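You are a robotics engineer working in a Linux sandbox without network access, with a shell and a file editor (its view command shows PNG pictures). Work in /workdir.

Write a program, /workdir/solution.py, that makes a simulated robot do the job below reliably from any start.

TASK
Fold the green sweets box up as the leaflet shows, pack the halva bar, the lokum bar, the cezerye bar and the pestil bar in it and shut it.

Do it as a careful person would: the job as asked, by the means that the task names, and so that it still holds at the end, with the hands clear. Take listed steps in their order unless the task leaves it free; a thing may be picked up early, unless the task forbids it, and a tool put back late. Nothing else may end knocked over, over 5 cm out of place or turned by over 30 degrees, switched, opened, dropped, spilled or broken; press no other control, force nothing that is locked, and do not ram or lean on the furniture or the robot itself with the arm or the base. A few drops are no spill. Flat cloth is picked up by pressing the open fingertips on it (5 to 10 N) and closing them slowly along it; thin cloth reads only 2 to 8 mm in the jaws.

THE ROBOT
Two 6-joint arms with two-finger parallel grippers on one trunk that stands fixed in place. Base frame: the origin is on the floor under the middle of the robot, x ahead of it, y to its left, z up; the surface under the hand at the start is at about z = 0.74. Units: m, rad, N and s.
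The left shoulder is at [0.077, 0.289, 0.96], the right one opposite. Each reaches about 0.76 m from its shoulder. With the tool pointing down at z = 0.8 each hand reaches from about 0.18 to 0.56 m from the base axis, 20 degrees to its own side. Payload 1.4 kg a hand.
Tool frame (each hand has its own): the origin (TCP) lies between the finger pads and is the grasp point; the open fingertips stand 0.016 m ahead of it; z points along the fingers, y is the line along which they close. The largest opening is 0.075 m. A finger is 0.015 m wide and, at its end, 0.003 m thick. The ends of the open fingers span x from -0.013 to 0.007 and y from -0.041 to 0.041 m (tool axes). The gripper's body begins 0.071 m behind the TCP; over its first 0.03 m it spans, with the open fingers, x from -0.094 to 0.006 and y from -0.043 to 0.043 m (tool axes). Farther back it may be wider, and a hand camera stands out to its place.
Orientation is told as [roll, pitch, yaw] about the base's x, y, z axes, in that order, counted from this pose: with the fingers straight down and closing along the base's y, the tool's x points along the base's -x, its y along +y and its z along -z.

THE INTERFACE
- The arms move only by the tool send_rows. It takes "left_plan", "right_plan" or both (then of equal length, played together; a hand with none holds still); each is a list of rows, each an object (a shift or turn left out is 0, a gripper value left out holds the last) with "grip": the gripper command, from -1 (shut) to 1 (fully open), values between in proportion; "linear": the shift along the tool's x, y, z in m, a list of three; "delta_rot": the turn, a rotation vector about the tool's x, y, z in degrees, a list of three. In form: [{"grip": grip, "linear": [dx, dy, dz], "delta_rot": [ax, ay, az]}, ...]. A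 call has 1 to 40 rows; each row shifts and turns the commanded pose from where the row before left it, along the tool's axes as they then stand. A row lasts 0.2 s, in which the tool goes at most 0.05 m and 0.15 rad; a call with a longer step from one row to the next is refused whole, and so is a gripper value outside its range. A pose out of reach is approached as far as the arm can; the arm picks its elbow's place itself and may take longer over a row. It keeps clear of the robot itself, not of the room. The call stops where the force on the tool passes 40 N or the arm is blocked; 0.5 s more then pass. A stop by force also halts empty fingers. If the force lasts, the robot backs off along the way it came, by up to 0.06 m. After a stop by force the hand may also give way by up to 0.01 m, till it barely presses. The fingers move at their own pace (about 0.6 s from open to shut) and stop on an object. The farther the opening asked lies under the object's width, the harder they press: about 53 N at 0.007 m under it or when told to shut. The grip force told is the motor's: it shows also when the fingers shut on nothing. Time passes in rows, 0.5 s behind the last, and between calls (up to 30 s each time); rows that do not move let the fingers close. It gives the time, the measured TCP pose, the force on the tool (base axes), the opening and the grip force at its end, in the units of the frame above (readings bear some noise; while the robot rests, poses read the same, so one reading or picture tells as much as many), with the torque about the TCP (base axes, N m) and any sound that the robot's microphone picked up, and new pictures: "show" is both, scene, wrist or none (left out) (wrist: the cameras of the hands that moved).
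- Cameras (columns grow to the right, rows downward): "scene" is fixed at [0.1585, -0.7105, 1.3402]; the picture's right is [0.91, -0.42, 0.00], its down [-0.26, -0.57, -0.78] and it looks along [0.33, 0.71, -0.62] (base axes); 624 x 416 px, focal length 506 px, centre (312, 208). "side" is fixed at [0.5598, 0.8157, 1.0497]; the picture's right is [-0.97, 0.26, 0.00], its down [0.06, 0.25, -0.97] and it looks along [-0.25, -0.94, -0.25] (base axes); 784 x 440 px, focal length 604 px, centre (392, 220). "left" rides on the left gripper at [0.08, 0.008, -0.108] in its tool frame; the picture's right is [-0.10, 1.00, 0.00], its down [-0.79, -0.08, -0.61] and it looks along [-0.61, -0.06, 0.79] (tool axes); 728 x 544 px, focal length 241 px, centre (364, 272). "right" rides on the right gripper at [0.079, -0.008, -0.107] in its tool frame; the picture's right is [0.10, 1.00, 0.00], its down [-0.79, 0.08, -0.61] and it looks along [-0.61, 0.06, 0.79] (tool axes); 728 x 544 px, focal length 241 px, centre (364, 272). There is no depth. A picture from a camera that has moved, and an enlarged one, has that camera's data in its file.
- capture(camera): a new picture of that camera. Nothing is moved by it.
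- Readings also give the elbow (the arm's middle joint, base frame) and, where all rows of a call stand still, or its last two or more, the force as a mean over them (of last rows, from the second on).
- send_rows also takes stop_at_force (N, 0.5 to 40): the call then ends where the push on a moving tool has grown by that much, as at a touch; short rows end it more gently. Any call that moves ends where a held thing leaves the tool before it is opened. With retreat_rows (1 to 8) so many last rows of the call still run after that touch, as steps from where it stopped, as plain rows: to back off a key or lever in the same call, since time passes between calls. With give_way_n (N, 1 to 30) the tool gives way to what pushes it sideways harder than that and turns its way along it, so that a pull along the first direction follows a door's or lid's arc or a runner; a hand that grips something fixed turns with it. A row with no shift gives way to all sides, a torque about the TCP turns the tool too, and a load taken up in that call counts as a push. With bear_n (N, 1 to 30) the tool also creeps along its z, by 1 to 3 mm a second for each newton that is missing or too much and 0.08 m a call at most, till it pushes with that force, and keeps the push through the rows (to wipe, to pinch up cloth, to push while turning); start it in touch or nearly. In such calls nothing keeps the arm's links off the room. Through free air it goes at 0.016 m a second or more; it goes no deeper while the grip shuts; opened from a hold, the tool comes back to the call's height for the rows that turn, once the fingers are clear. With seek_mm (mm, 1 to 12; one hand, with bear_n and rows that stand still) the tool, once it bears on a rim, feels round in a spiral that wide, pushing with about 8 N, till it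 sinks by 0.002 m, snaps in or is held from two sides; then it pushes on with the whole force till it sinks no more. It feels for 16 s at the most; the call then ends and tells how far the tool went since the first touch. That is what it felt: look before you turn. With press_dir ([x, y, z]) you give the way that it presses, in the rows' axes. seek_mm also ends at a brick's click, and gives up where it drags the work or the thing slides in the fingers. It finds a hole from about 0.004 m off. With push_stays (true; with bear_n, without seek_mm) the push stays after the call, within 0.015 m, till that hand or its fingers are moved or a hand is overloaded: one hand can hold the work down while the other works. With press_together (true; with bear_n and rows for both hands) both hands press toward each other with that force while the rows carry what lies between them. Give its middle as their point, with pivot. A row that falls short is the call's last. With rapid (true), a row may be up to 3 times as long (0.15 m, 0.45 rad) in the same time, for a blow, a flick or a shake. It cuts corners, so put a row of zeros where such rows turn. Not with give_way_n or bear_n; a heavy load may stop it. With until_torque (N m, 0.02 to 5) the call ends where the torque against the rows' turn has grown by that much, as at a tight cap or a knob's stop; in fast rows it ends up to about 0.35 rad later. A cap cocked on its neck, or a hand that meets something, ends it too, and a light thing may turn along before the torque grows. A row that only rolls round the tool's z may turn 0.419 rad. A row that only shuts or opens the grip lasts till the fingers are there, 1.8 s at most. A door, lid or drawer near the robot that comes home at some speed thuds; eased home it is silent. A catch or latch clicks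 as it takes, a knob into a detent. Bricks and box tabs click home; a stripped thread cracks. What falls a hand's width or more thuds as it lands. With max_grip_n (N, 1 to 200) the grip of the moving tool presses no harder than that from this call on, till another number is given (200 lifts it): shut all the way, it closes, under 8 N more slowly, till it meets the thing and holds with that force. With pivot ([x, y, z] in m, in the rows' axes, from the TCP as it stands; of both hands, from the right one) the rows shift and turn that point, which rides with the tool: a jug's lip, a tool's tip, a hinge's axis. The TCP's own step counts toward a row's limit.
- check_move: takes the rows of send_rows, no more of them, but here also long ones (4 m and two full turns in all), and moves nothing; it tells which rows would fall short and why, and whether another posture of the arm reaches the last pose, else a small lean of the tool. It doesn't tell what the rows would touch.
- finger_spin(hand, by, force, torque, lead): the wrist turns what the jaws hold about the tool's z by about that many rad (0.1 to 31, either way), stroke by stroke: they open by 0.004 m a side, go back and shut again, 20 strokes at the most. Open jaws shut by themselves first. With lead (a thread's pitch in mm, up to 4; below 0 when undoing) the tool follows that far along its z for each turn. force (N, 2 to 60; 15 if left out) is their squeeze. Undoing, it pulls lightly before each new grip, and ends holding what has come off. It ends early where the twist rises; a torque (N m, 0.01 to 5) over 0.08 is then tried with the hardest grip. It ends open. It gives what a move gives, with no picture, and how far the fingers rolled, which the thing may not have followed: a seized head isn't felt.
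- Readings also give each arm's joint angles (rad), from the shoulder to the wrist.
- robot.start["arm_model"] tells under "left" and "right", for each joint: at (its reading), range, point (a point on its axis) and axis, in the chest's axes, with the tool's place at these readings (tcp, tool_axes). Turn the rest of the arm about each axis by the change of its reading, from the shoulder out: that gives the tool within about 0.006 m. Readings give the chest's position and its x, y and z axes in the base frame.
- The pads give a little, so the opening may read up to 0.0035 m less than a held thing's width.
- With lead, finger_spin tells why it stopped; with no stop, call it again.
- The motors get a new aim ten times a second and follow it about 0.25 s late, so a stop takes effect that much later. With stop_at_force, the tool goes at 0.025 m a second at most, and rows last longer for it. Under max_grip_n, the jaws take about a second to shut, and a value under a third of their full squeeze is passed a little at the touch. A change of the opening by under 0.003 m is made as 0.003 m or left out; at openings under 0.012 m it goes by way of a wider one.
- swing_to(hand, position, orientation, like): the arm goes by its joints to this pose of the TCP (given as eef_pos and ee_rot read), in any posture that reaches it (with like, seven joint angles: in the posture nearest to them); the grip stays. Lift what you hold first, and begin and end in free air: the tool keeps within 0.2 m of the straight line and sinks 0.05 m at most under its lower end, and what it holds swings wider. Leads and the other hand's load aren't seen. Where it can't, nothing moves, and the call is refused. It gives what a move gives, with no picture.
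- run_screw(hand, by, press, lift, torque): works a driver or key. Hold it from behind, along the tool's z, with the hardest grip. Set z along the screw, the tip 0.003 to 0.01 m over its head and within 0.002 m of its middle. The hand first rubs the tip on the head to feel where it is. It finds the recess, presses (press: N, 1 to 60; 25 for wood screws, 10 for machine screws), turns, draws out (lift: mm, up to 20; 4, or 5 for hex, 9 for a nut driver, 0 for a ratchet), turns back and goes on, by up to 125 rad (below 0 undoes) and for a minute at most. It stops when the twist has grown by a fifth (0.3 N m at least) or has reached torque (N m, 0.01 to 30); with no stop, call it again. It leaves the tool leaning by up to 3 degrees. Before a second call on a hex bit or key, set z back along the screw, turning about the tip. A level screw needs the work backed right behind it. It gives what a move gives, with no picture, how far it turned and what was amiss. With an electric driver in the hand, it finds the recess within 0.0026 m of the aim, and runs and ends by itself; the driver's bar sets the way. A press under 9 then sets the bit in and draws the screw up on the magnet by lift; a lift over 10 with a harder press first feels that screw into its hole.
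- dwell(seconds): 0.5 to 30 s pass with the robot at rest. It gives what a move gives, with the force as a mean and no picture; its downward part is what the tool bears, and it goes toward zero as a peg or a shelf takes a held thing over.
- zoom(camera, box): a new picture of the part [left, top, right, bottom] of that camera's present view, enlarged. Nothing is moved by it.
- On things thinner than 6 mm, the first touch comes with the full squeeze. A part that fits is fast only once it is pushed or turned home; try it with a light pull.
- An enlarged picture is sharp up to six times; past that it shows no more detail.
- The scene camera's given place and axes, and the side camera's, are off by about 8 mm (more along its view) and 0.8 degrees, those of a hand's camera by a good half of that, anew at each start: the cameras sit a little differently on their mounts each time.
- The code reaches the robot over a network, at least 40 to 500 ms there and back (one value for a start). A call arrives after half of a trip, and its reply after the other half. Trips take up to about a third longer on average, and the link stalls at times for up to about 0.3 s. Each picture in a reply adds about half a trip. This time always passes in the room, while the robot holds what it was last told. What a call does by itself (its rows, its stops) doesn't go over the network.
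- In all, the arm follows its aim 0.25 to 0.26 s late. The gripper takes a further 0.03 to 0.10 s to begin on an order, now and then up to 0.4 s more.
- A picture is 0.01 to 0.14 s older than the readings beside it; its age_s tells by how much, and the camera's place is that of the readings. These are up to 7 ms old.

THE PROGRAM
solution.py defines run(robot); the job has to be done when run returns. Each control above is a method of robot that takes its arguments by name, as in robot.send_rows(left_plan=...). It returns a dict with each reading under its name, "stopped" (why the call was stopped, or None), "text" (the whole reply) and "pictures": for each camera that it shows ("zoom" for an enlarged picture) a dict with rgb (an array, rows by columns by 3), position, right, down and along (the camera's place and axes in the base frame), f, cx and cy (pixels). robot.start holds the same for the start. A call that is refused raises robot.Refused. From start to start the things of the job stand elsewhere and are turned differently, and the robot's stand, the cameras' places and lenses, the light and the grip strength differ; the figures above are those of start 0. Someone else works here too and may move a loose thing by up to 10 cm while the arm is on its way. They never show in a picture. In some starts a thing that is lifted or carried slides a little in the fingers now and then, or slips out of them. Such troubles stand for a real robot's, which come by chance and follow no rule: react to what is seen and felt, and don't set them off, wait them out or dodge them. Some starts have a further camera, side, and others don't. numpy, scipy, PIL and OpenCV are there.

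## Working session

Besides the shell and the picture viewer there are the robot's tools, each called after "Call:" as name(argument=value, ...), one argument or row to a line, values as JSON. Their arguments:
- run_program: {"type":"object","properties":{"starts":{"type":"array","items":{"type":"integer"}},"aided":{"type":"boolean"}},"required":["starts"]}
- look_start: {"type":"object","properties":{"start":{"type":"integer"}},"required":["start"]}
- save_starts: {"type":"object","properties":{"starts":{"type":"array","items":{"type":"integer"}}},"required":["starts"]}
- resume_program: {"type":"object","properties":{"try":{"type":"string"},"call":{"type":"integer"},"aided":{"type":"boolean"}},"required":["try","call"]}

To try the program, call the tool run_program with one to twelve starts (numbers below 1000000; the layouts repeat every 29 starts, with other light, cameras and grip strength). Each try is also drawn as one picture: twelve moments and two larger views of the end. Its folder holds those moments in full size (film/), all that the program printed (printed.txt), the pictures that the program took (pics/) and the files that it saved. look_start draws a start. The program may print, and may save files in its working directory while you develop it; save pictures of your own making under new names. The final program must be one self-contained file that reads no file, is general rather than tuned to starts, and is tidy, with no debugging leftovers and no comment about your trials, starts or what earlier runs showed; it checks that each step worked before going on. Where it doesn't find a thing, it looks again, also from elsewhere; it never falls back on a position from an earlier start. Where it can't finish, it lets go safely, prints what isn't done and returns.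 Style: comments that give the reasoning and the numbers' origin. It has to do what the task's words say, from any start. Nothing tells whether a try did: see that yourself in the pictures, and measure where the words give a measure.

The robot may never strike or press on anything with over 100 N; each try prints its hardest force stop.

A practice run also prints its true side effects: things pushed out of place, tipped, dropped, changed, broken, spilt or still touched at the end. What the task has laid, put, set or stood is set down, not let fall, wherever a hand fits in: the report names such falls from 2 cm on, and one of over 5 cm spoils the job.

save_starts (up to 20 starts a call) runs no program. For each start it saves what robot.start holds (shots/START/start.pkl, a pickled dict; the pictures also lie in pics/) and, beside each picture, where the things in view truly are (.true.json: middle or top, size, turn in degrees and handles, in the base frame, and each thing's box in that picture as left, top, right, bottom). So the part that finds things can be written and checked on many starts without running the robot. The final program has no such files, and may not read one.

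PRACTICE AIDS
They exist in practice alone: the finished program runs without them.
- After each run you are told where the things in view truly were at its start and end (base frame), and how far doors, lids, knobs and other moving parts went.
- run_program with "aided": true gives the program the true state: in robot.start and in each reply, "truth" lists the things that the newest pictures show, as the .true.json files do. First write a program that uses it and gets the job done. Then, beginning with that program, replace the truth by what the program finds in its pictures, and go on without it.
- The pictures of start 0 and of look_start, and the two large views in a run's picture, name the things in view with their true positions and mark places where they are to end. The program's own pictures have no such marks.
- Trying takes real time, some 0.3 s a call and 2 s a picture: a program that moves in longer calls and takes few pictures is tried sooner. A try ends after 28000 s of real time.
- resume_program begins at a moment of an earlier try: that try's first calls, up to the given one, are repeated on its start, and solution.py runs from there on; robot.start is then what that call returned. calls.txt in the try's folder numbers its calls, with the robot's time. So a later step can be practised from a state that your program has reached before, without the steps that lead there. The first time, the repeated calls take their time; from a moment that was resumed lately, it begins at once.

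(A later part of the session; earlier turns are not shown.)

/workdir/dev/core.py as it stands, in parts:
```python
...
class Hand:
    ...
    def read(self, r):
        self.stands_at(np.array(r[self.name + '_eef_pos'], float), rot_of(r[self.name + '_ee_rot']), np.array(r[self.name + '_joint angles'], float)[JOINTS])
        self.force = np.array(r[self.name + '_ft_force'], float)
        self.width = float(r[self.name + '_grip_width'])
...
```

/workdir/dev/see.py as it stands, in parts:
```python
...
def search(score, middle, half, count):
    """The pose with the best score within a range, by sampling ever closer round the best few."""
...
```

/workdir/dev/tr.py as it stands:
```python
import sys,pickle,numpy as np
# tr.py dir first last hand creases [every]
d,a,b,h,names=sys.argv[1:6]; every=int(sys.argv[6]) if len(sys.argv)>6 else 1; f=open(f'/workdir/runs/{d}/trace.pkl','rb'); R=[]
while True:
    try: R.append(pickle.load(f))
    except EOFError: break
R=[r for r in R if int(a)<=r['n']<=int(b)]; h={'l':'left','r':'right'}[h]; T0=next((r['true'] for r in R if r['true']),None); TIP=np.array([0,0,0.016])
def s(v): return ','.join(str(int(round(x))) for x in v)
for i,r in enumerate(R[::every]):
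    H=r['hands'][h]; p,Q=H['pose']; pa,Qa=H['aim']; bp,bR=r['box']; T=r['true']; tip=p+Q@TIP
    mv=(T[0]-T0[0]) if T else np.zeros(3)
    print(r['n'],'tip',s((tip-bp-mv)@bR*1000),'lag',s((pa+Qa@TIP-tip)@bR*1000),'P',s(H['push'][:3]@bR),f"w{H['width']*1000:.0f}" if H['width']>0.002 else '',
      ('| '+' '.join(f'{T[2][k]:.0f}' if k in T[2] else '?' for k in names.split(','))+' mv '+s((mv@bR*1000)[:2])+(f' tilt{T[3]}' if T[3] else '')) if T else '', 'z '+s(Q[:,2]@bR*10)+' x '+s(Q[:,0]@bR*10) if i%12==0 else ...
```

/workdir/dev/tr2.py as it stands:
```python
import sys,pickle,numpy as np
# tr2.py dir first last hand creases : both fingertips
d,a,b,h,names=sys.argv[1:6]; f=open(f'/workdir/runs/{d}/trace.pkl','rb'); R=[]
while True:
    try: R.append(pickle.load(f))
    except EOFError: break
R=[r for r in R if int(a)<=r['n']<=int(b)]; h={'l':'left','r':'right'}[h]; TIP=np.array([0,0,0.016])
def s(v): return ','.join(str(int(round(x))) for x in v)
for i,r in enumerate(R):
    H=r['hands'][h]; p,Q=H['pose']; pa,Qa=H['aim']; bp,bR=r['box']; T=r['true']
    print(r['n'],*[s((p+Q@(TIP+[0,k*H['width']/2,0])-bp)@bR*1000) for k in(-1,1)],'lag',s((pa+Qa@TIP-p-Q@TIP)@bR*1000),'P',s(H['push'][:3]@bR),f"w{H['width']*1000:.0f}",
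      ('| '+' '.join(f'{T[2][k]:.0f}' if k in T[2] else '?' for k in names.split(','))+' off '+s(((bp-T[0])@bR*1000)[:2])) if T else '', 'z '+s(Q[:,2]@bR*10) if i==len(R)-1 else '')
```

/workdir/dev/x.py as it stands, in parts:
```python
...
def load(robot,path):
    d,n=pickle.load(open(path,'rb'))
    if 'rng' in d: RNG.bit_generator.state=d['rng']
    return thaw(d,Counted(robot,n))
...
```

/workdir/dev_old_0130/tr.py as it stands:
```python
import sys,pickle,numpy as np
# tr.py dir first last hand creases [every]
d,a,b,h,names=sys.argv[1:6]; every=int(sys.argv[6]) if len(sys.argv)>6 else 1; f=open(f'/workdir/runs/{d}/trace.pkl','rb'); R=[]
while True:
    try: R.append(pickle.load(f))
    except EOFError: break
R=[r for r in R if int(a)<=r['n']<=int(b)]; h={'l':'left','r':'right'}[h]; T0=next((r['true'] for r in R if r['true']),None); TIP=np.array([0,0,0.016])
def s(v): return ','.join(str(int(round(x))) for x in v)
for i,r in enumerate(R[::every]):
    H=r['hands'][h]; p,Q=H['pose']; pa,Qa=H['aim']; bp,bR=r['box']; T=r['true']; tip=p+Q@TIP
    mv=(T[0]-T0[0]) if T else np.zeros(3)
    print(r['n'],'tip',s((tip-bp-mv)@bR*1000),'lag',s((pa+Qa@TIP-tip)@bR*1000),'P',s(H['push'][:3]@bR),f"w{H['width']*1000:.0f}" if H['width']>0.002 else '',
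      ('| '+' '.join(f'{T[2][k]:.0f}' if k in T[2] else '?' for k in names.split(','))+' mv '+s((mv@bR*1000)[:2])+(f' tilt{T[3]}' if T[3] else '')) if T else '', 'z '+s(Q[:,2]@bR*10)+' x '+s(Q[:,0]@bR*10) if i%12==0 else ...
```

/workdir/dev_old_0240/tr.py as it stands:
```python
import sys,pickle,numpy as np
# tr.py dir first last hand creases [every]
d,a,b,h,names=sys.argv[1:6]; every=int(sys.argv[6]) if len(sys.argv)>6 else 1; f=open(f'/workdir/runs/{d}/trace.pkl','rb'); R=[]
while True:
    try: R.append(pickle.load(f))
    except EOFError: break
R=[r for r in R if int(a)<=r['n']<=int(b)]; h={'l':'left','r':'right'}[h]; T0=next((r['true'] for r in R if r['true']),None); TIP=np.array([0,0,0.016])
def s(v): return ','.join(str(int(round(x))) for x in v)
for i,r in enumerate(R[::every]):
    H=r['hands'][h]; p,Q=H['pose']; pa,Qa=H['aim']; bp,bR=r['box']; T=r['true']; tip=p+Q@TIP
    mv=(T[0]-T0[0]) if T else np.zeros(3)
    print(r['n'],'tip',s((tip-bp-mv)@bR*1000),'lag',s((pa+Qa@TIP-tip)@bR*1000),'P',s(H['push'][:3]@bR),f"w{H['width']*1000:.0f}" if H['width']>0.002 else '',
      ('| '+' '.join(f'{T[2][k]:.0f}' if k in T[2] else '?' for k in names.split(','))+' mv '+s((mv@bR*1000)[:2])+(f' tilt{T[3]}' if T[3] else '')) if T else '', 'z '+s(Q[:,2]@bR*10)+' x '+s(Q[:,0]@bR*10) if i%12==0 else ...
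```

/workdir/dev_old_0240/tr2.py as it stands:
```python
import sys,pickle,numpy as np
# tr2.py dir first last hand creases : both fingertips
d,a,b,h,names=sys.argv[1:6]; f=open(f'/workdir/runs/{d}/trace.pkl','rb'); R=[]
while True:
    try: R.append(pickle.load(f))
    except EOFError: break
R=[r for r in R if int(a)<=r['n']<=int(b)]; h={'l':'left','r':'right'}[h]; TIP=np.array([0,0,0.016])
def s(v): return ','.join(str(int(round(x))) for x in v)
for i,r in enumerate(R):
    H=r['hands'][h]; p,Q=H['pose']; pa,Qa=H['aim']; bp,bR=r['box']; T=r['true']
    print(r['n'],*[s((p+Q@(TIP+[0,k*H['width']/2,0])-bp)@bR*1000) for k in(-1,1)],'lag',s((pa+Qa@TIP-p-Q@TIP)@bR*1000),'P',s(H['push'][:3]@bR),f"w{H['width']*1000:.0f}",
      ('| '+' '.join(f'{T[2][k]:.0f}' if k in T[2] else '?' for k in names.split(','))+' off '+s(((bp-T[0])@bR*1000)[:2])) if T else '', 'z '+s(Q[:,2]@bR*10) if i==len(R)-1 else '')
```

```bash
cd /workdir; python3 dev/st.py 086_start3,086_start14,086_start7,086_start1,086_start12,086_start17,086_start23,086_start28 '(inner|front|roll|seat)' | cut -c1-220
```

```text
== 086_start3
425 inner edge #1: r0.93 MOVED <TROUBLE the box has moved> > 
455 inner edge #2: r0.89 > inner 3 top 5
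469 inner edge #3: r0.9 > inner 6
482 front #1: r0.86 > front 36 inner 11 top 32 !top 32/11 inner 11/35
527 roll #1: S r1.21 r0.31 STOP <CLICKS 2> > front 90 inner 104 side+ 88 top 75
== 086_start14
397 inner edge #1: r0.93 > 
410 inner edge #2: r0.92 > top 8
422 front #1: r0.86 > front 35 inner 7 top 36
468 roll #1: r0.64 STOP <CLICKS 2> > fear+ 82 fear- 83 front 92 inner 93 side+ 91 side- 89 top 95 !fear+ 82/90 fear- 83/90
== 086_start7
440 inner edge #1: r0.92 > 
453 inner edge #2: r0.89 > inner 3 top 5
465 inner edge #3: r0.88 > inner 4
477 front #1: r0.86 > fear+ 90 front 41 inner 9 top 29 !top 29/38 inner 9/2
520 roll #1: r0.62 STOP <CLICKS 0> > fear+ 84 front 54 inner 36 top 55
584 roll #2: r0.58 STOP <CLICKS 0> MOVED > fear- 97 inner 49 top 51 !top 51/58 fear- 97/88
648 roll #3: r0.83 STOP <CLICKS 0> > inner 45 top 58 !inner 45/54 fear- 100/88
731 roll #4: r0.92 STOP <CLICKS 0> <GIVE UP the step "roll" has failed again and again> > fear+ 85 fear- 92 inner 53 top 54
== 086_start1
503 inner edge #1: r0.93 > inner 4
520 inner edge #2: r0.88 > inner 7 !inner 7/0
532 front #1: r0.86 > front 23 inner 15 top 32 !top 32/46 inner 15/3
576 front #2: r1.01 > front 47 inner 4 top 43
608 roll #1: S r1.18 r0.79 STOP <CLICKS 0> > front 53 inner 37 top 58
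697 roll #2: r0.75 STOP <CLICKS 2> > fear- 97 front 88 inner 87 top 92 !fear- 97/90
== 086_start12
453 inner edge #1: r0.93 > inner 5
468 inner edge #2: r0.92 > inner 8 !inner 8/1
480 front #1: r0.87 > front 18 top 27 !top 27/38 inner 11/3
524 front #2: r0.92 > front 40 inner 6 top 42
567 roll #1: S l1.18 r0.35 STOP <CLICKS 0> > fear+ 81 front 49 inner 44 side+ 92 top 60 !inner 44/51 side+ 92/86 fear+ 81/87
667 roll #2: S r1.15 r0.89 STOP <CLICKS 2> > front 91 inner 92 side- 91 top 84 !top 84/92 fear+ 83/90 fear- 84/90
== 086_start17
420 inner edge #1: r0.92 > inner 3 top 5
434 inner edge #2: r0.9 > inner 4 top 9
446 front #1: r0.86 > front 14 inner 17 top 22 !top 22/42 inner 17/1
488 front #2: r1.04 > front 40 inner 9 top 36 !top 36/42 inner 9/3
522 roll #1: S l1.13 r0.96 STOP <CLICKS 0> > fear- 85 front 55 inner 36 top 57
612 roll #2: r0.93 <CLICKS 0> >  !inner 39/45
675 roll #3: r0.94 STOP <CLICKS 0> > inner 47 top 56
740 roll #4: r0.88 STOP <CLICKS 0> <GIVE UP the step "roll" has failed again and again> > 
== 086_start23
591 inner edge #1: l0.92 > inner 3 top 6
605 inner edge #2: l0.9 > inner 5
617 front #1: l0.86 > front 38 inner 11 top 30 !top 30/39 inner 11/4
660 roll #1: S l1.21 l0.61 STOP <CLICKS 0> > fear- 82 front 55 inner 51 top 48 !top 48/57 inner 51/42
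752 roll #2: l0.58 <CLICKS 0> > inner 48 top 59 !fear+ 93/86
817 roll #3: l0.57 STOP <CLICKS 0> > inner 52 top 51 !fear+ 95/86
879 roll #4: l0.6 STOP <CLICKS 0> <GIVE UP the step "roll" has failed again and again> > fear+ 100 inner 42 top 59 !inner 42/52 fear+ 100/87
== 086_start28
514 inner edge #1: r0.89 > inner 6 top 6
532 front #1: r0.83 > front 39 inner 12 top 27 !top 27/16 inner 12/26
579 roll #1: N-9 <TROUBLE out of reach> > 
587 roll #2: S l1.08 r0.97 STOP <CLICKS 2> > fear+ 92 front 88 inner 97 side+ 88 side- 88 top 81 !top 81/87
```

```bash
cd /workdir; cat > /tmp/tv.py <<'E'
import sys,re,pickle,glob,os
# true crease angles at the end of each matching step
for d in sorted(glob.glob('/workdir/runs/'+sys.argv[1])):
    if not os.path.exists(d+'/log.txt'): continue
    L=open(d+'/log.txt').read().split('STEP ')[1:]; out=[]
    for b in L:
        name=b.split(' call ')[0]
        if not re.search(sys.argv[2],name): continue
        ns=re.findall(r'^look (\d+) \w\w+',b,re.M)
        if not ns: continue
        f=f'{d}/true_{int(ns[-1]):04d}.pkl'
        if not os.path.exists(f): continue
        T=pickle.load(open(f,'rb'))[2]
        out.append(name.split(' #')[0][-4:]+'@'+b.split(' call ')[1].split()[0]+' '+'/'.join(f'{T[k]:.0f}' if k in T else '?' for k in sys.argv[3].split(',')))
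    if out: print(os.path.basename(d),' | '.join(out))
E
cp /tmp/tv.py dev/tv.py; python3 dev/tv.py '08[3-6]*' '^(inner|front|roll)' front,top,inner; python3 dev/tr.py 086_start3 482 527 r front,top,inner | cut -c1-110; python3 dev/tr.py 086_start7 477 520 r front,top,inner | cut -c1-110
```

```text
084_start12 edge@595 0/5/4 | ront@610 40/30/8 | roll@653 89/90/89
084_start17 edge@447 -0/8/-1 | edge@462 -0/12/-0 | ront@474 42/29/3 | roll@559 89/92/87
084_start23 edge@512 -0/8/-1 | edge@526 -0/11/-0 | ront@538 43/29/2 | roll@580 58/58/6 | roll@667 54/56/33 | roll@736 54/56/41 | roll@833 54/56/41 | roll@920 44/56/42 | roll@985 54/56/42 | roll@1052 54/56/42 | roll@1122 54/56/42 | roll@1232 54/56/42
084_start7 edge@435 -0/0/-0 | edge@449 -0/5/-1 | edge@464 -0/10/-1 | edge@477 -0/11/-1 | ront@489 4/41/-0 | ront@527 6/44/0 | ront@563 6/45/0 | ront@597 6/46/0 | ront@656 6/46/1 | ront@675 6/46/0 | ront@714 8/50/0 | ront@747 7/51/0 | roll@790 7/94/2 | roll@877 6/94/2 | roll@931 6/94/1 | roll@988 6/94/1 | roll@1063 6/95/2 | roll@1121 6/95/1 | roll@1175 6/95/2 | roll@1231 6/95/2 | roll@1288 6/95/2
086_start1 edge@503 -0/7/-0 | edge@520 -0/11/0 | ront@532 22/46/3 | ront@576 46/46/3 | roll@608 52/58/37 | roll@697 89/91/88
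086_start12 edge@453 0/6/0 | edge@468 -0/11/1 | ront@480 16/38/3 | ront@524 41/42/4 | roll@567 52/57/51 | roll@667 89/92/87
086_start14 edge@397 -0/4/-0 | edge@410 -0/9/1 | ront@422 34/40/4 | roll@468 89/91/88
086_start17 edge@420 -0/8/-1 | edge@434 -0/12/-0 | ront@446 11/42/1 | ront@488 39/42/3 | roll@522 52/58/38 | roll@612 53/58/45 | roll@675 53/58/48 | roll@740 53/58/48
086_start23 edge@591 0/8/-0 | edge@605 0/12/0 | ront@617 37/39/4 | roll@660 52/57/42 | roll@752 53/57/52 | roll@817 53/54/52 | roll@879 53/54/52
086_start28 edge@514 -0/3/8 | ront@532 38/16/26 | roll@579 ?/?/? | roll@587 89/87/92
086_start3 edge@425 ?/0/-0 | edge@455 -0/3/5 | edge@469 -0/4/10 | ront@482 36/11/35 | roll@527 90/78/100
086_start7 edge@440 -0/3/-1 | edge@453 -0/8/-1 | edge@465 -0/12/-1 | ront@477 40/38/2 | roll@520 52/58/34 | roll@584 53/58/45 | roll@648 53/53/54 | roll@731 53/52/56
483 tip 8,-121,58 lag -2,-1,-3 P 0,0,0  | -0 4 10 mv 0,0 z 4,-5,-7 x -9,-2,-3
484 tip -5,-189,38 lag -1,3,-3 P 0,0,0  | -0 4 10 mv 0,0 
485 tip -5,-189,38 lag -1,3,-3 P 0,0,0  | -0 4 10 mv 0,0 
486 tip -5,-190,38 lag -2,3,-3 P 0,0,0  | -0 4 10 mv 0,0 
488 tip -5,-190,38 lag -2,3,-3 P 0,0,0  | -0 4 10 mv 0,0 
489 tip -5,-190,38 lag -2,3,-3 P 0,0,0  | 0 4 10 mv 0,0 
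491 tip -4,-181,23 lag 0,0,-1 P 0,0,0  | 0 4 10 mv 0,0 
492 tip -4,-170,2 lag 3,-1,1 P 0,0,0  | 0 4 10 mv 0,0 
493 tip -3,-170,2 lag 3,-1,0 P 0,0,0  | 0 4 10 mv 0,0 
494 tip -2,-170,2 lag 2,0,1 P 0,0,0  | 0 4 10 mv 0,0 
495 tip -2,-171,2 lag 2,0,1 P 0,0,0  | 0 4 10 mv 0,0 
496 tip -2,-162,2 lag 1,-2,0 P 0,4,0  | -0 4 10 mv 0,0 
497 tip -3,-160,8 lag 2,-1,0 P 0,4,0  | 1 7 14 mv 0,0 z 2,4,-9 x -9,-2,-3
498 tip -2,-158,15 lag 2,0,1 P 0,4,0  | 3 10 17 mv 0,0 
499 tip -3,-154,23 lag 3,0,-1 P 1,4,0  | 5 12 21 mv 0,0 
500 tip -2,-152,26 lag 2,2,1 P 1,4,0  | 6 13 23 mv 0,0 
501 tip -2,-149,29 lag 2,3,0 P 1,4,0  | 6 15 25 mv 0,0 
502 tip -2,-145,34 lag 2,5,-1 P 1,4,0  | 8 17 28 mv 0,0 
503 tip -2,-145,33 lag 2,4,-3 P 2,5,0  | 7 17 29 mv 0,0 
504 tip -2,-144,34 lag 2,4,-2 P 2,5,-1  | 7 17 29 mv 0,0 
505 tip -1,-143,33 lag 1,3,-2 P 2,6,-1  | 6 18 31 mv 0,0 
506 tip 0,-132,41 lag 0,2,0 P 2,5,-2  | 6 23 44 mv 0,0 
507 tip 0,-122,48 lag 0,3,0 P 2,4,-2  | 13 23 50 mv 0,0 
508 tip 1,-111,49 lag 0,3,4 P 2,4,-2  | 14 25 63 mv 0,0 
509 tip 1,-100,56 lag -1,0,2 P 2,4,-1  | 24 25 65 mv 0,0 z 2,4,-9 x -9,-3,-3
510 tip 2,-90,61 lag -2,-2,1 P 2,4,-1  | 32 25 66 mv 0,0 
511 tip 2,-81,65 lag -2,-2,-2 P 2,4,-1  | 42 23 64 mv 0,0 
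512 tip 2,-72,67 lag -2,-2,-2 P 2,3,-1  | 49 23 64 mv 0,0 
513 tip 2,-61,67 lag -2,-4,-2 P 2,3,-1  | 59 23 63 mv 0,0 
514 tip 3,-53,66 lag -2,-4,-2 P 1,2,-1  | 66 23 64 mv 0,0 
515 tip 2,-46,64 lag -2,-3,-2 P 1,2,-1  | 72 23 64 mv 0,0 
516 tip 3,-46,65 lag -3,-2,-2 P 1,2,-2  | 72 23 64 mv 0,0 
517 tip 2,-57,68 lag -3,-2,-4 P 0,1,-1  | 64 22 62 mv 0,0 
518 tip 2,-79,69 lag -2,1,-5 P 0,0,0  | 48 20 59 mv 0,0 
519 tip 7,-99,63 lag -7,3,-4 P 0,0,0  | 46 14 43 mv 0,0 
520 tip 4,-104,59 lag -3,2,-1 P 0,0,0  | 44 13 41 mv 0,0 
521 tip -3,-110,53 lag 3,-14,-2 P 0,2,0  | 41 12 37 mv 0,0 z 2,4,-9 x -9,-2,-3
522 tip -3,-128,66 lag 1,-9,-3 P 0,0,0  | 36 11 35 mv 0,0 
523 tip -8,-143,84 lag 2,-4,0 P 0,0,0  | 36 11 35 mv 0,0 
478 tip 7,-126,56 lag 0,0,-2 P 0,0,0  | -0 12 -1 mv 0,0 z 4,-5,-7 x -9,-2,-3
479 tip -4,-189,37 lag 0,2,-2 P 0,0,0  | -0 12 -1 mv 0,0 
480 tip -4,-189,37 lag 0,3,-2 P 0,0,0  | -0 12 -1 mv 0,0 
482 tip -6,-189,37 lag -1,3,-2 P 0,0,0  | -0 12 -1 mv 0,0 
483 tip -6,-189,37 lag -1,3,-2 P 0,0,0  | 0 12 -1 mv 0,0 
485 tip -3,-181,24 lag 0,0,-3 P 0,0,0  | 0 12 -1 mv 0,0 
486 tip 1,-171,3 lag 0,0,-1 P 0,0,0  | 0 12 -1 mv 0,0 
487 tip -1,-171,1 lag 1,-1,0 P 0,0,0  | 0 12 -1 mv 0,0 
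488 tip -1,-163,3 lag 0,-1,-2 P 0,4,0  | -0 12 -0 mv 0,0 
489 tip -1,-162,7 lag 1,-1,0 P 0,4,0  | 0 15 1 mv 0,0 
490 tip 0,-160,15 lag 1,-1,0 P 0,4,0  | 3 19 3 mv 0,0 
491 tip 0,-156,23 lag 1,1,-2 P 0,4,0  | 5 23 5 mv 0,0 
492 tip 0,-155,25 lag 0,4,0 P 0,4,-1  | 5 24 6 mv 0,0 z 1,3,-9 x -8,6,1
493 tip -1,-155,23 lag 0,3,-1 P 0,5,-1  | 3 26 7 mv 0,0 
494 tip 0,-150,30 lag 1,3,-2 P 1,5,-1  | 4 31 10 mv 0,0 
495 tip 1,-146,34 lag -1,5,-3 P 1,6,-1  | 4 36 12 mv 0,0 
496 tip 1,-145,32 lag 0,4,-1 P 1,6,-2  | 1 39 12 mv 0,0 
497 tip 0,-145,32 lag 0,3,-1 P 1,7,-2  | -0 41 12 mv 0,0 
498 tip 1,-126,40 lag 0,-6,-1 P 1,6,-3  | 9 58 10 mv 0,1 
499 tip 0,-121,45 lag -1,1,4 P 1,4,-3  | 13 61 10 mv 0,1 
500 tip 1,-115,49 lag -1,4,5 P 1,3,-2  | 18 63 10 mv 0,1 
501 tip 1,-113,50 lag -1,2,3 P 1,4,-1  | 19 65 10 mv 0,1 
502 tip 1,-103,56 lag 0,0,2 P 0,4,-1  | 28 67 10 mv 0,1 
503 tip 1,-94,62 lag -1,-1,-1 P 0,4,0  | 36 67 10 mv 0,1 
504 tip 1,-85,66 lag -1,-1,-1 P 0,3,0  | 43 67 9 mv 0,0 z 1,3,-9 x -8,6,1
505 tip 1,-75,68 lag -1,-2,-1 P 0,3,-1  | 51 67 9 mv 0,0 
506 tip 0,-67,67 lag 0,-1,-1 P 0,3,-1  | 58 67 9 mv 0,0 
507 tip 0,-56,67 lag 0,-2,-2 P 0,3,-1  | 68 65 8 mv 0,0 
508 tip 0,-45,66 lag 0,-5,-2 P 0,3,-1  | 78 63 8 mv 0,0 
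509 tip 0,-46,65 lag 0,-4,-2 P 0,2,-1  | 78 63 8 mv 0,0 
510 tip 1,-56,68 lag -1,-5,-3 P 0,1,0  | 70 62 7 mv 0,0 
511 tip 2,-79,68 lag -1,-1,-3 P 0,0,0  | 60 53 5 mv 0,0 
512 tip 0,-98,59 lag 0,-1,0 P 0,0,0  | 51 43 3 mv 0,0 
513 tip 0,-105,55 lag 1,1,1 P 0,0,0  | 46 40 2 mv 0,0 
514 tip -4,-112,53 lag 4,-12,-2 P 0,3,0  | 40 38 2 mv 0,0 
515 tip -1,-131,65 lag -1,-6,-2 P 0,0,0  | 40 38 2 mv 0,0 
516 tip -5,-144,82 lag 1,-1,1 P 0,0,0  | 40 38 2 mv 0,0 z 1,3,-9 x -8,6,1
```

```bash
cd /workdir; python3 dev/tr2.py 086_start3 527 640 r front,top,inner | awk '{print}' | cut -c1-110 | sed -n '38,100p'; python3 dev/sc.py '086*' | cut -c1-170 | head -70
```

```text
572 -68,-81,30 -68,-36,57 lag -2,-2,-2 P -1,1,-3 w52 | 86 23 66 off 11,4 
573 -68,-81,23 -68,-36,50 lag -2,0,0 P -2,0,-3 w52 | 86 24 77 off 11,4 
574 -68,-78,20 -68,-33,46 lag -2,-1,-1 P -2,0,-3 w52 | 90 24 79 off 11,4 
575 -69,-75,18 -69,-33,40 lag -1,0,0 P -2,0,-4 w48 | 91 24 88 off 11,4 
576 -71,-71,20 -70,-33,35 lag 0,-1,0 P -2,-1,-4 w41 | 91 24 97 off 11,4 
577 -69,-68,20 -69,-35,28 lag -1,-1,1 P 0,0,-5 w34 | 89 23 109 off 11,4 
578 -69,-67,21 -69,-38,26 lag -1,-1,0 P 0,0,-5 w30 | 90 24 114 off 11,4 
579 -68,-67,22 -69,-39,24 lag -1,-1,-1 P 0,0,-5 w28 | 90 26 117 off 11,4 
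580 -70,-66,21 -70,-40,20 lag 0,-2,0 P 0,0,-5 w26 | 90 27 122 off 12,4 
581 -69,-68,21 -69,-42,20 lag -1,-2,0 P 0,0,-5 w26 | 90 27 122 off 11,5 
582 -68,-69,21 -69,-43,17 lag -2,-3,1 P 0,0,-5 w26 | 90 29 125 off 11,5 
583 -69,-68,21 -69,-49,18 lag -1,-1,-1 P 0,0,-2 w19 | 91 39 125 off 11,5 
584 -69,-68,21 -69,-54,19 lag -1,-1,-1 P 0,0,-2 w14 | 91 49 124 off 11,5 
585 -69,-68,20 -69,-57,19 lag -1,-1,-1 P 0,0,-2 w11 | 91 56 123 off 11,5 
586 -69,-68,20 -69,-58,18 lag -1,-2,-1 P 0,0,-2 w10 | 91 58 121 off 10,5 
587 -69,-68,20 -69,-58,18 lag -1,-2,-1 P 0,0,-2 w10 | 91 58 121 off 10,5 
588 -69,-68,20 -69,-58,18 lag -1,-2,-1 P 0,0,-2 w10 | 91 58 121 off 10,5 
589 -70,-67,20 -70,-57,19 lag 1,-2,-1 P 0,0,0 w11 | 91 59 120 off 10,5 
590 -70,-68,20 -70,-57,19 lag 0,-1,-2 P 0,0,0 w11 | 91 59 120 off 10,5 
591 -71,-68,21 -71,-58,20 lag 1,-1,-3 P 0,0,0 w10 | 91 59 120 off 10,5 
592 -71,-68,22 -71,-59,21 lag 1,0,-4 P 0,0,0 w10 | 91 60 119 off 10,5 
593 -71,-69,23 -71,-59,22 lag 1,0,-7 P 0,0,-4 w10 | 91 60 119 off 10,5 
594 -70,-68,22 -71,-59,21 lag 0,0,-9 P 0,0,-9 w9 | 90 61 119 off 10,5 
595 -70,-68,21 -71,-59,21 lag 0,0,-10 P 0,0,-14 w10 | 90 68 112 off 10,5 
596 -71,-68,21 -71,-59,21 lag 1,0,-11 P 0,0,-20 w10 | 90 80 101 off 10,5 
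597 -74,-69,18 -74,-60,18 lag 4,1,-8 P 0,0,-26 w10 | 90 80 101 off 10,5 
598 -75,-70,18 -75,-61,17 lag 5,2,-8 P 0,0,-31 w10 | 90 80 101 off 10,5 
599 -71,-68,21 -71,-59,20 lag 0,0,-11 P 0,0,-12 w10 | 90 80 101 off 10,5 
600 -71,-68,23 -71,-59,22 lag 1,0,-12 P 0,0,-2 w10 | 90 80 101 off 10,6 
601 -71,-74,22 -71,-54,21 lag 1,0,-11 P 0,0,-1 w20 | 90 79 100 off 10,6 
602 -70,-74,20 -70,-54,19 lag 0,-1,-9 P 0,0,0 w20 | 90 79 100 off 10,6 
603 -71,-91,23 -71,-46,20 lag 0,2,-9 P 0,0,0 w45 | 90 78 100 off 10,6 
604 -73,-105,25 -73,-35,21 lag 3,3,-1 P 0,0,0 w70 | 90 78 100 off 10,6 
605 -65,-100,45 -65,-30,42 lag -5,-3,2 P 0,0,0 w70 | 90 78 100 off 10,6 
606 -68,-102,67 -68,-32,64 lag -2,0,1 P 0,0,0 w70 | 90 78 100 off 10,5 
607 -69,-101,82 -69,-32,78 lag -1,-1,0 P 0,0,0 w70 | 90 78 100 off 10,5 
612 -104,-285,175 -118,-216,174 lag -1,0,-3 P 0,0,0 w70 | 90 78 100 off 11,4 
613 -105,-285,175 -119,-217,174 lag -1,0,-3 P 0,0,0 w70 | 90 78 100 off 11,4 
614 -105,-285,174 -119,-217,173 lag -1,0,-3 P 0,0,0 w70 | 90 78 100 off 11,4 
615 -105,-285,174 -119,-217,173 lag -1,0,-2 P 0,0,0 w70 | 90 78 100 off 11,4 
616 -105,-285,174 -119,-217,173 lag -1,0,-2 P 0,0,0 w70 | ? 78 ? off 11,4 
618 -104,-286,174 -118,-218,173 lag -1,1,-2 P 0,0,0 w70 | ? 78 ? off 11,5 
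619 -104,-286,174 -118,-218,173 lag -1,1,-2 P 0,0,0 w70 | ? 78 ? off 11,5 
620 -104,-286,174 -118,-218,173 lag 0,1,-2 P 0,0,0 w70 | ? 78 ? off 11,5 
621 -104,-286,174 -118,-218,173 lag 0,1,-2 P 0,0,0 w70 | ? 78 ? off 11,5 
622 -105,-287,174 -119,-218,173 lag 0,1,-2 P 0,0,0 w70 | ? 78 ? off 12,2 
623 -105,-287,173 -119,-219,172 lag 0,1,-2 P 0,0,0 w70 | ? 78 ? off 12,2 
624 -105,-287,173 -119,-219,172 lag 0,1,-2 P 0,0,0 w70 | ? 78 ? off 12,2 
625 -105,-287,173 -119,-219,172 lag 0,1,-1 P 0,0,0 w70 | ? 78 ? off 12,2 
630 -109,-291,174 -122,-222,173 lag 1,1,-1 P 0,0,0 w70 | ? 78 ? off 12,4 
631 -109,-291,174 -123,-223,173 lag 1,2,-1 P 0,0,0 w70 | 90 78 100 off 12,4 
632 -116,-257,173 -116,-257,173 lag 1,2,-1 P 0,0,0 w0 | 90 78 100 off 12,4 
633 -2,158,18 -2,158,18 lag 9,-4,5 P 0,0,0 w0 | ? ? 100 off 12,4 
635 5,153,9 5,153,9 lag 1,0,0 P 0,0,0 w0 | ? ? 100 off 11,6 
636 3,149,2 3,149,2 lag 2,3,2 P 0,0,-14 w0 | ? ? 100 off 11,6 
638 3,148,2 3,148,2 lag 2,4,3 P 0,0,-14 w0 | ? ? 100 off 12,7 
639 3,148,2 3,148,2 lag 2,4,3 P 0,0,-14 w0 | ? ? 100 off 12,7 
640 3,148,2 3,148,2 lag 2,4,3 P 0,0,-14 w0 | ? ? 100 off 12,7 z 3,3,-9
-0 23 side+ l a0 0 lean 8 tilt -1.2 w64 out 4 z -1.5 rad 63 slid 3
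0 14 wing+ l a0 0 lean -24 tilt -1.9 w58 out -1 z -1.3 rad 23 slid 3
0 14 wing+ l a0 0 lean -24 tilt -1.6 w56 out -1 z -0.9 rad 23 slid 4
0 14 wing+ l a0 0 lean -24 tilt -1.9 w58 out -3 z -2.3 rad 23 slid 3
0 14 wing+ l a0 0 lean -24 tilt -1.9 w57 out -3 z -2.0 rad 23 slid 3
0 23 side+ l a0 0 lean 8 tilt -1.2 w61 out 4 z -1.8 rad 63 slid 4
0 23 side+ l a0 0 lean 8 tilt -1.3 w62 out 4 z -1.8 rad 64 slid 3
1 12 wing- l a0 0 lean 15 tilt -3.4 w68 out 0 z -2.5 rad 38 slid 0
1 7 inner r a0 0 lean -22 tilt -1.7 w63 out 4 z -4.8 rad 89 slid 4
4 14 inner r a0 -0 lean -21 tilt -1.5 w61 out 4 z -4.7 rad 57 slid 4
5 7 side- r a0 0 lean -1 tilt -1.1 w61 out 4 z -2.3 rad 12 slid 1
6 7 inner r a0 1 lean -22 tilt -1.8 w63 out 4 z -1.8 rad 89 slid 5
6 28 side+ l a0 0 lean -32 tilt -2.6 w61 out -2 z -4.2 rad 37 slid 4
7 1 inner r a0 -0 lean -21 tilt -1.2 w60 out 5 z -5.6 rad 66 slid 4
7 12 inner r a0 0 lean -21 tilt -1.4 w61 out 5 z -5.3 rad 75 slid 4
8 17 inner r a0 -0 lean -22 tilt -1.0 w63 out 6 z -3.2 rad 62 slid 4
8 12 wing- l a0 1 lean 16 tilt -3.4 w67 out 1 z -2.0 rad 37 slid 1
8 23 inner l a0 -0 lean -22 tilt -1.6 w62 out 4 z -3.7 rad 84 slid 4
9 3 inner r a0 0 lean -22 tilt -1.5 w60 out 4 z -4.6 rad 89 slid 5
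10 14 side+ r a0 0 lean -32 tilt -2.6 w60 out -4 z -2.0 rad 37 slid 3
10 28 flap l a0 0 lean -23 tilt -2.3 w60 out 0 z -3.5 rad 65 slid 4
10 17 side+ l a0 0 lean -9 tilt -2.4 w61 out -2 z -3.7 rad 37 slid 3
11 1 side+ l a0 0 lean -24 tilt -2.3 w62 out -0 z -2.0 rad 37 slid 4
11 12 side+ l a0 0 lean -31 tilt -2.1 w59 out -1 z -1.9 rad 34 slid 4
11 28 wing- l a0 0 lean 7 tilt -4.2 w65 out -0 z -3.7 rad 84 slid 0
11 14 flap l a0 0 lean -7 tilt -1.9 w62 out 3 z -2.3 rad 89 slid 5
11 28 inner r a0 -0 lean -27 tilt -1.7 w64 out 4 z -9.3 rad 81 slid 4
12 3 wing- l a0 0 lean 9 tilt -1.5 w62 out 3 z 0.2 rad 47 slid 3
12 1 side- l a0 0 lean -6 tilt -1.9 w66 out 5 z -1.8 rad 67 slid 3
12 12 flap l a0 0 lean 0 tilt -2.0 w62 out 3 z -1.9 rad 73 slid 3
12 1 flap l a0 0 lean -0 tilt -2.3 w62 out 2 z -2.1 rad 84 slid 4
12 28 side- l a0 0 lean -30 tilt -0.8 w65 out 6 z -2.7 rad 32 slid 2
12 3 side- l a0 0 lean 0 tilt -2.0 w65 out 4 z -3.4 rad 86 slid 4
12 3 side+ l a0 0 lean -0 tilt -2.5 w65 out 1 z -2.6 rad 59 slid 3
12 23 side- l a0 0 lean -1 tilt -3.0 w66 out -2 z -3.1 rad 34 slid 1
12 3 flap l a0 0 lean 0 tilt -2.0 w62 out 2 z -1.7 rad 66 slid 3
12 12 wing+ l a0 0 lean -1 tilt -2.4 w62 out -2 z -4.6 rad 20 slid 1
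12 1 wing- l a0 0 lean 9 tilt -1.4 w64 out 5 z -0.7 rad 41 slid 2
13 1 wing+ l a0 0 lean -0 tilt -2.2 w62 out -0 z -4.2 rad 1 slid 1
13 28 wing+ l a0 0 lean -1 tilt -2.4 w62 out -2 z -5.8 rad 11 slid 1
13 12 side- l a0 0 lean 1 tilt -4.5 w67 out -1 z -5.4 rad 59 slid 0
13 7 side+ r a0 0 lean -1 tilt -2.5 w64 out -1 z -4.4 rad 7 slid 3
13 3 wing+ l a0 0 lean -1 tilt -2.2 w65 out 2 z -1.9 rad 26 slid 3
13 14 side- r a0 0 lean -7 tilt -2.3 w66 out 3 z -2.8 rad 63 slid 2
13 17 side- l a0 0 lean 1 tilt -1.7 w64 out 5 z -2.9 rad 61 slid 3
14 23 side+ l a0 0 lean 15 tilt -1.4 w62 out 4 z -1.5 rad 65 slid 4
```

```bash
cd /workdir; cat dev/sc.py; python3 dev/st.py 086_start14,086_start23 'edge' | cut -c1-150; python3 dev/tr2.py 086_start14 655 690 l wing+,lid,back | cut -c1-120
```

```text
import sys,pickle,numpy as np,re,glob
TIP=np.array([0,0,0.016]); rows=[]
for d in sorted(glob.glob('/workdir/runs/'+sys.argv[1])):
    try: f=open(d+'/trace.pkl','rb')
    except: continue
    R=[]
    while True:
        try: R.append(pickle.load(f))
        except EOFError: break
    st=[(m[0],int(m[1])) for m in re.findall(r'STEP (.*) call (\d+)',open(d+'/log.txt').read())]
    for (nm,a),(_,b) in zip(st,st[1:]):
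        if 'edge' not in nm: continue
        name=nm.split()[0]; S=[r for r in R if a<r['n']<=b]
        for j,r in enumerate(S[:-2]):
            for h,H in r['hands'].items():
                if H['push'][2]<-24 and H['width']>0.03 and r['true']:
                    p,Q=H['pose']; bp,bR=r['box']; o=bR@np.array({'side+':(1,0,0),'wing+':(1,0,0),'side-':(-1,0,0),'wing-':(-1,0,0),'flap':(0,1,0),'inner':(0,-1,0)}[name])
                    s=np.sign(Q[:,1]@o); tilt=np.degrees(np.arcsin(s*Q[2,1])); lean=np.degrees(np.arcsin(Q[2,0]))
                    A=lambda q: (q['true'][2].get(name,np.nan)+(q['true'][2].get('top',np.nan) if name=='inner' else 0)) if q['true'] else np.nan
                    pa,Qa=H['aim']; edge={'side':141.5,'wing':129.1,'flap':271,'inne':159.9}[name[:4]]
                    out=(p+Q@(TIP+[0,s*H['width']/2,0])-bp)
                    rad=np.degrees(np.arccos(abs(o[:2]@(p[:2]-[0.06,0.3 if h=='left' else -0.3]))/np.linalg.norm(p[:2]-[0.06,0.3 if h=='left' else -0.3])))
                    rows.append((A(S[j+2])-A(S[j-1]),d[-2:].strip('t'),name,h[0],f'a0 {A(S[j-1]):.0f} lean {lean:.0f} tilt {tilt:.1f} w{H["width"]*1000:.0f} out {out@o*1000-edge:.0f} z {out[2]*1000:.1f} rad {rad:.0f} slid {(r["true"][0]-S[j-1]["true"][0])@o*1000:.0f}'))
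rows=[r for r in rows if r[4].startswith(('a0 0','a0 -0','a0 1 '))]
for r in sorted(rows,key=lambda r:np.nan_to_num(r[0],nan=99)): print(f'{r[0]:.0f}',*r[1:])
== 086_start14
12 side- edge #1: r1.08 > side- 13
101 side+ edge #1: r1.02 > side+ 9
118 side+ edge #2: r1.01 > side+ 13
397 inner edge #1: r0.93 > 
410 inner edge #2: r0.92 > top 8
535 flap edge #1: l1.11 > fear+ 90 fear- 90 flap 10 inner 89 top 90
552 flap edge #2: l1.1 > flap 15
616 wing+ edge #1: S r1.18 l1.07 > 
655 wing+ edge #2: l1.01 > 
670 wing+ edge #3: l1.04 > 
684 wing+ edge #4: l1.0 <GIVE UP the step "wing+ edge" has failed again and again> > 
== 086_start23
13 side- edge #1: l1.17 > side- 12
79 side+ edge #1: l1.0 > bear- -14
96 side+ edge #2: l0.93 > 
108 side+ edge #3: l0.94 > 
120 side+ edge #4: l0.82 > side+ 13
591 inner edge #1: l0.92 > inner 3 top 6
605 inner edge #2: l0.9 > inner 5
656 62,180,22 136,180,18 lag 1,0,1 P 0,0,0 w75 | 0 0 ? off 4,-8 
658 66,178,13 141,178,10 lag -3,2,0 P 0,0,0 w75 | 0 0 ? off 5,-7 
659 67,178,9 141,178,7 lag -3,1,-2 P 0,0,0 w75 | 0 0 ? off 5,-7 
660 63,180,6 137,180,2 lag 1,0,2 P 0,0,0 w75 | 0 0 ? off 5,-7 
661 63,180,6 137,180,3 lag 1,0,1 P 0,0,0 w75 | 0 0 ? off 5,-7 
662 62,180,7 137,180,4 lag 1,0,0 P 0,0,0 w75 | 0 0 ? off 5,-7 
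663 72,180,1 128,180,-1 lag -4,-1,3 P 0,0,-25 w56 | 2 0 ? off 1,-7 
664 74,182,2 142,182,31 lag -12,-2,1 P 0,0,-8 w74 | 0 0 ? off 3,-7 
665 70,181,25 139,181,52 lag -4,-1,-3 P 0,0,0 w75 | 0 0 ? off 4,-7 
666 68,178,37 138,178,65 lag -3,2,-3 P 0,0,0 w75 | 0 0 ? off 4,-7 
671 61,180,21 136,181,18 lag 2,-1,2 P 0,0,0 w75 | 0 0 ? off 4,-7 
673 62,179,13 137,179,9 lag 1,1,1 P 0,0,0 w75 | 0 0 ? off 5,-7 
674 66,178,11 141,178,8 lag -3,1,-3 P 0,0,0 w75 | 0 0 ? off 5,-7 
675 66,178,10 141,179,7 lag -3,1,-3 P 0,0,0 w75 | 0 0 ? off 5,-7 
676 63,180,7 138,180,4 lag 0,0,1 P 0,0,0 w75 | 0 0 ? off 5,-7 
677 68,181,0 126,181,-2 lag -1,-2,4 P 0,0,-25 w58 | 1 0 ? off 1,-7 
678 71,181,1 140,182,30 lag -9,-1,1 P 0,0,-8 w74 | 0 0 ? off 1,-7 
679 68,181,25 138,181,52 lag -3,-1,-3 P 0,0,0 w75 | 0 0 ? off 2,-7 
680 67,179,36 137,179,64 lag -2,1,-2 P 0,0,0 w75 | 0 0 ? off 2,-7 
685 63,180,23 137,180,20 lag 1,0,0 P 0,0,0 w75 | 0 0 ? off 4,-7 
687 60,180,10 134,180,6 lag 3,0,3 P 0,0,0 w75 | 0 0 ? off 5,-7 
688 61,180,6 135,180,2 lag 3,-1,2 P 0,0,0 w75 | 0 0 ? off 5,-7 
689 63,180,6 137,180,3 lag 0,0,1 P 0,0,0 w75 | 0 0 ? off 5,-7 
690 65,179,9 140,179,6 lag -1,0,-1 P 0,0,0 w75 | 0 0 ? off 5,-7 z 0,-4,-9
```

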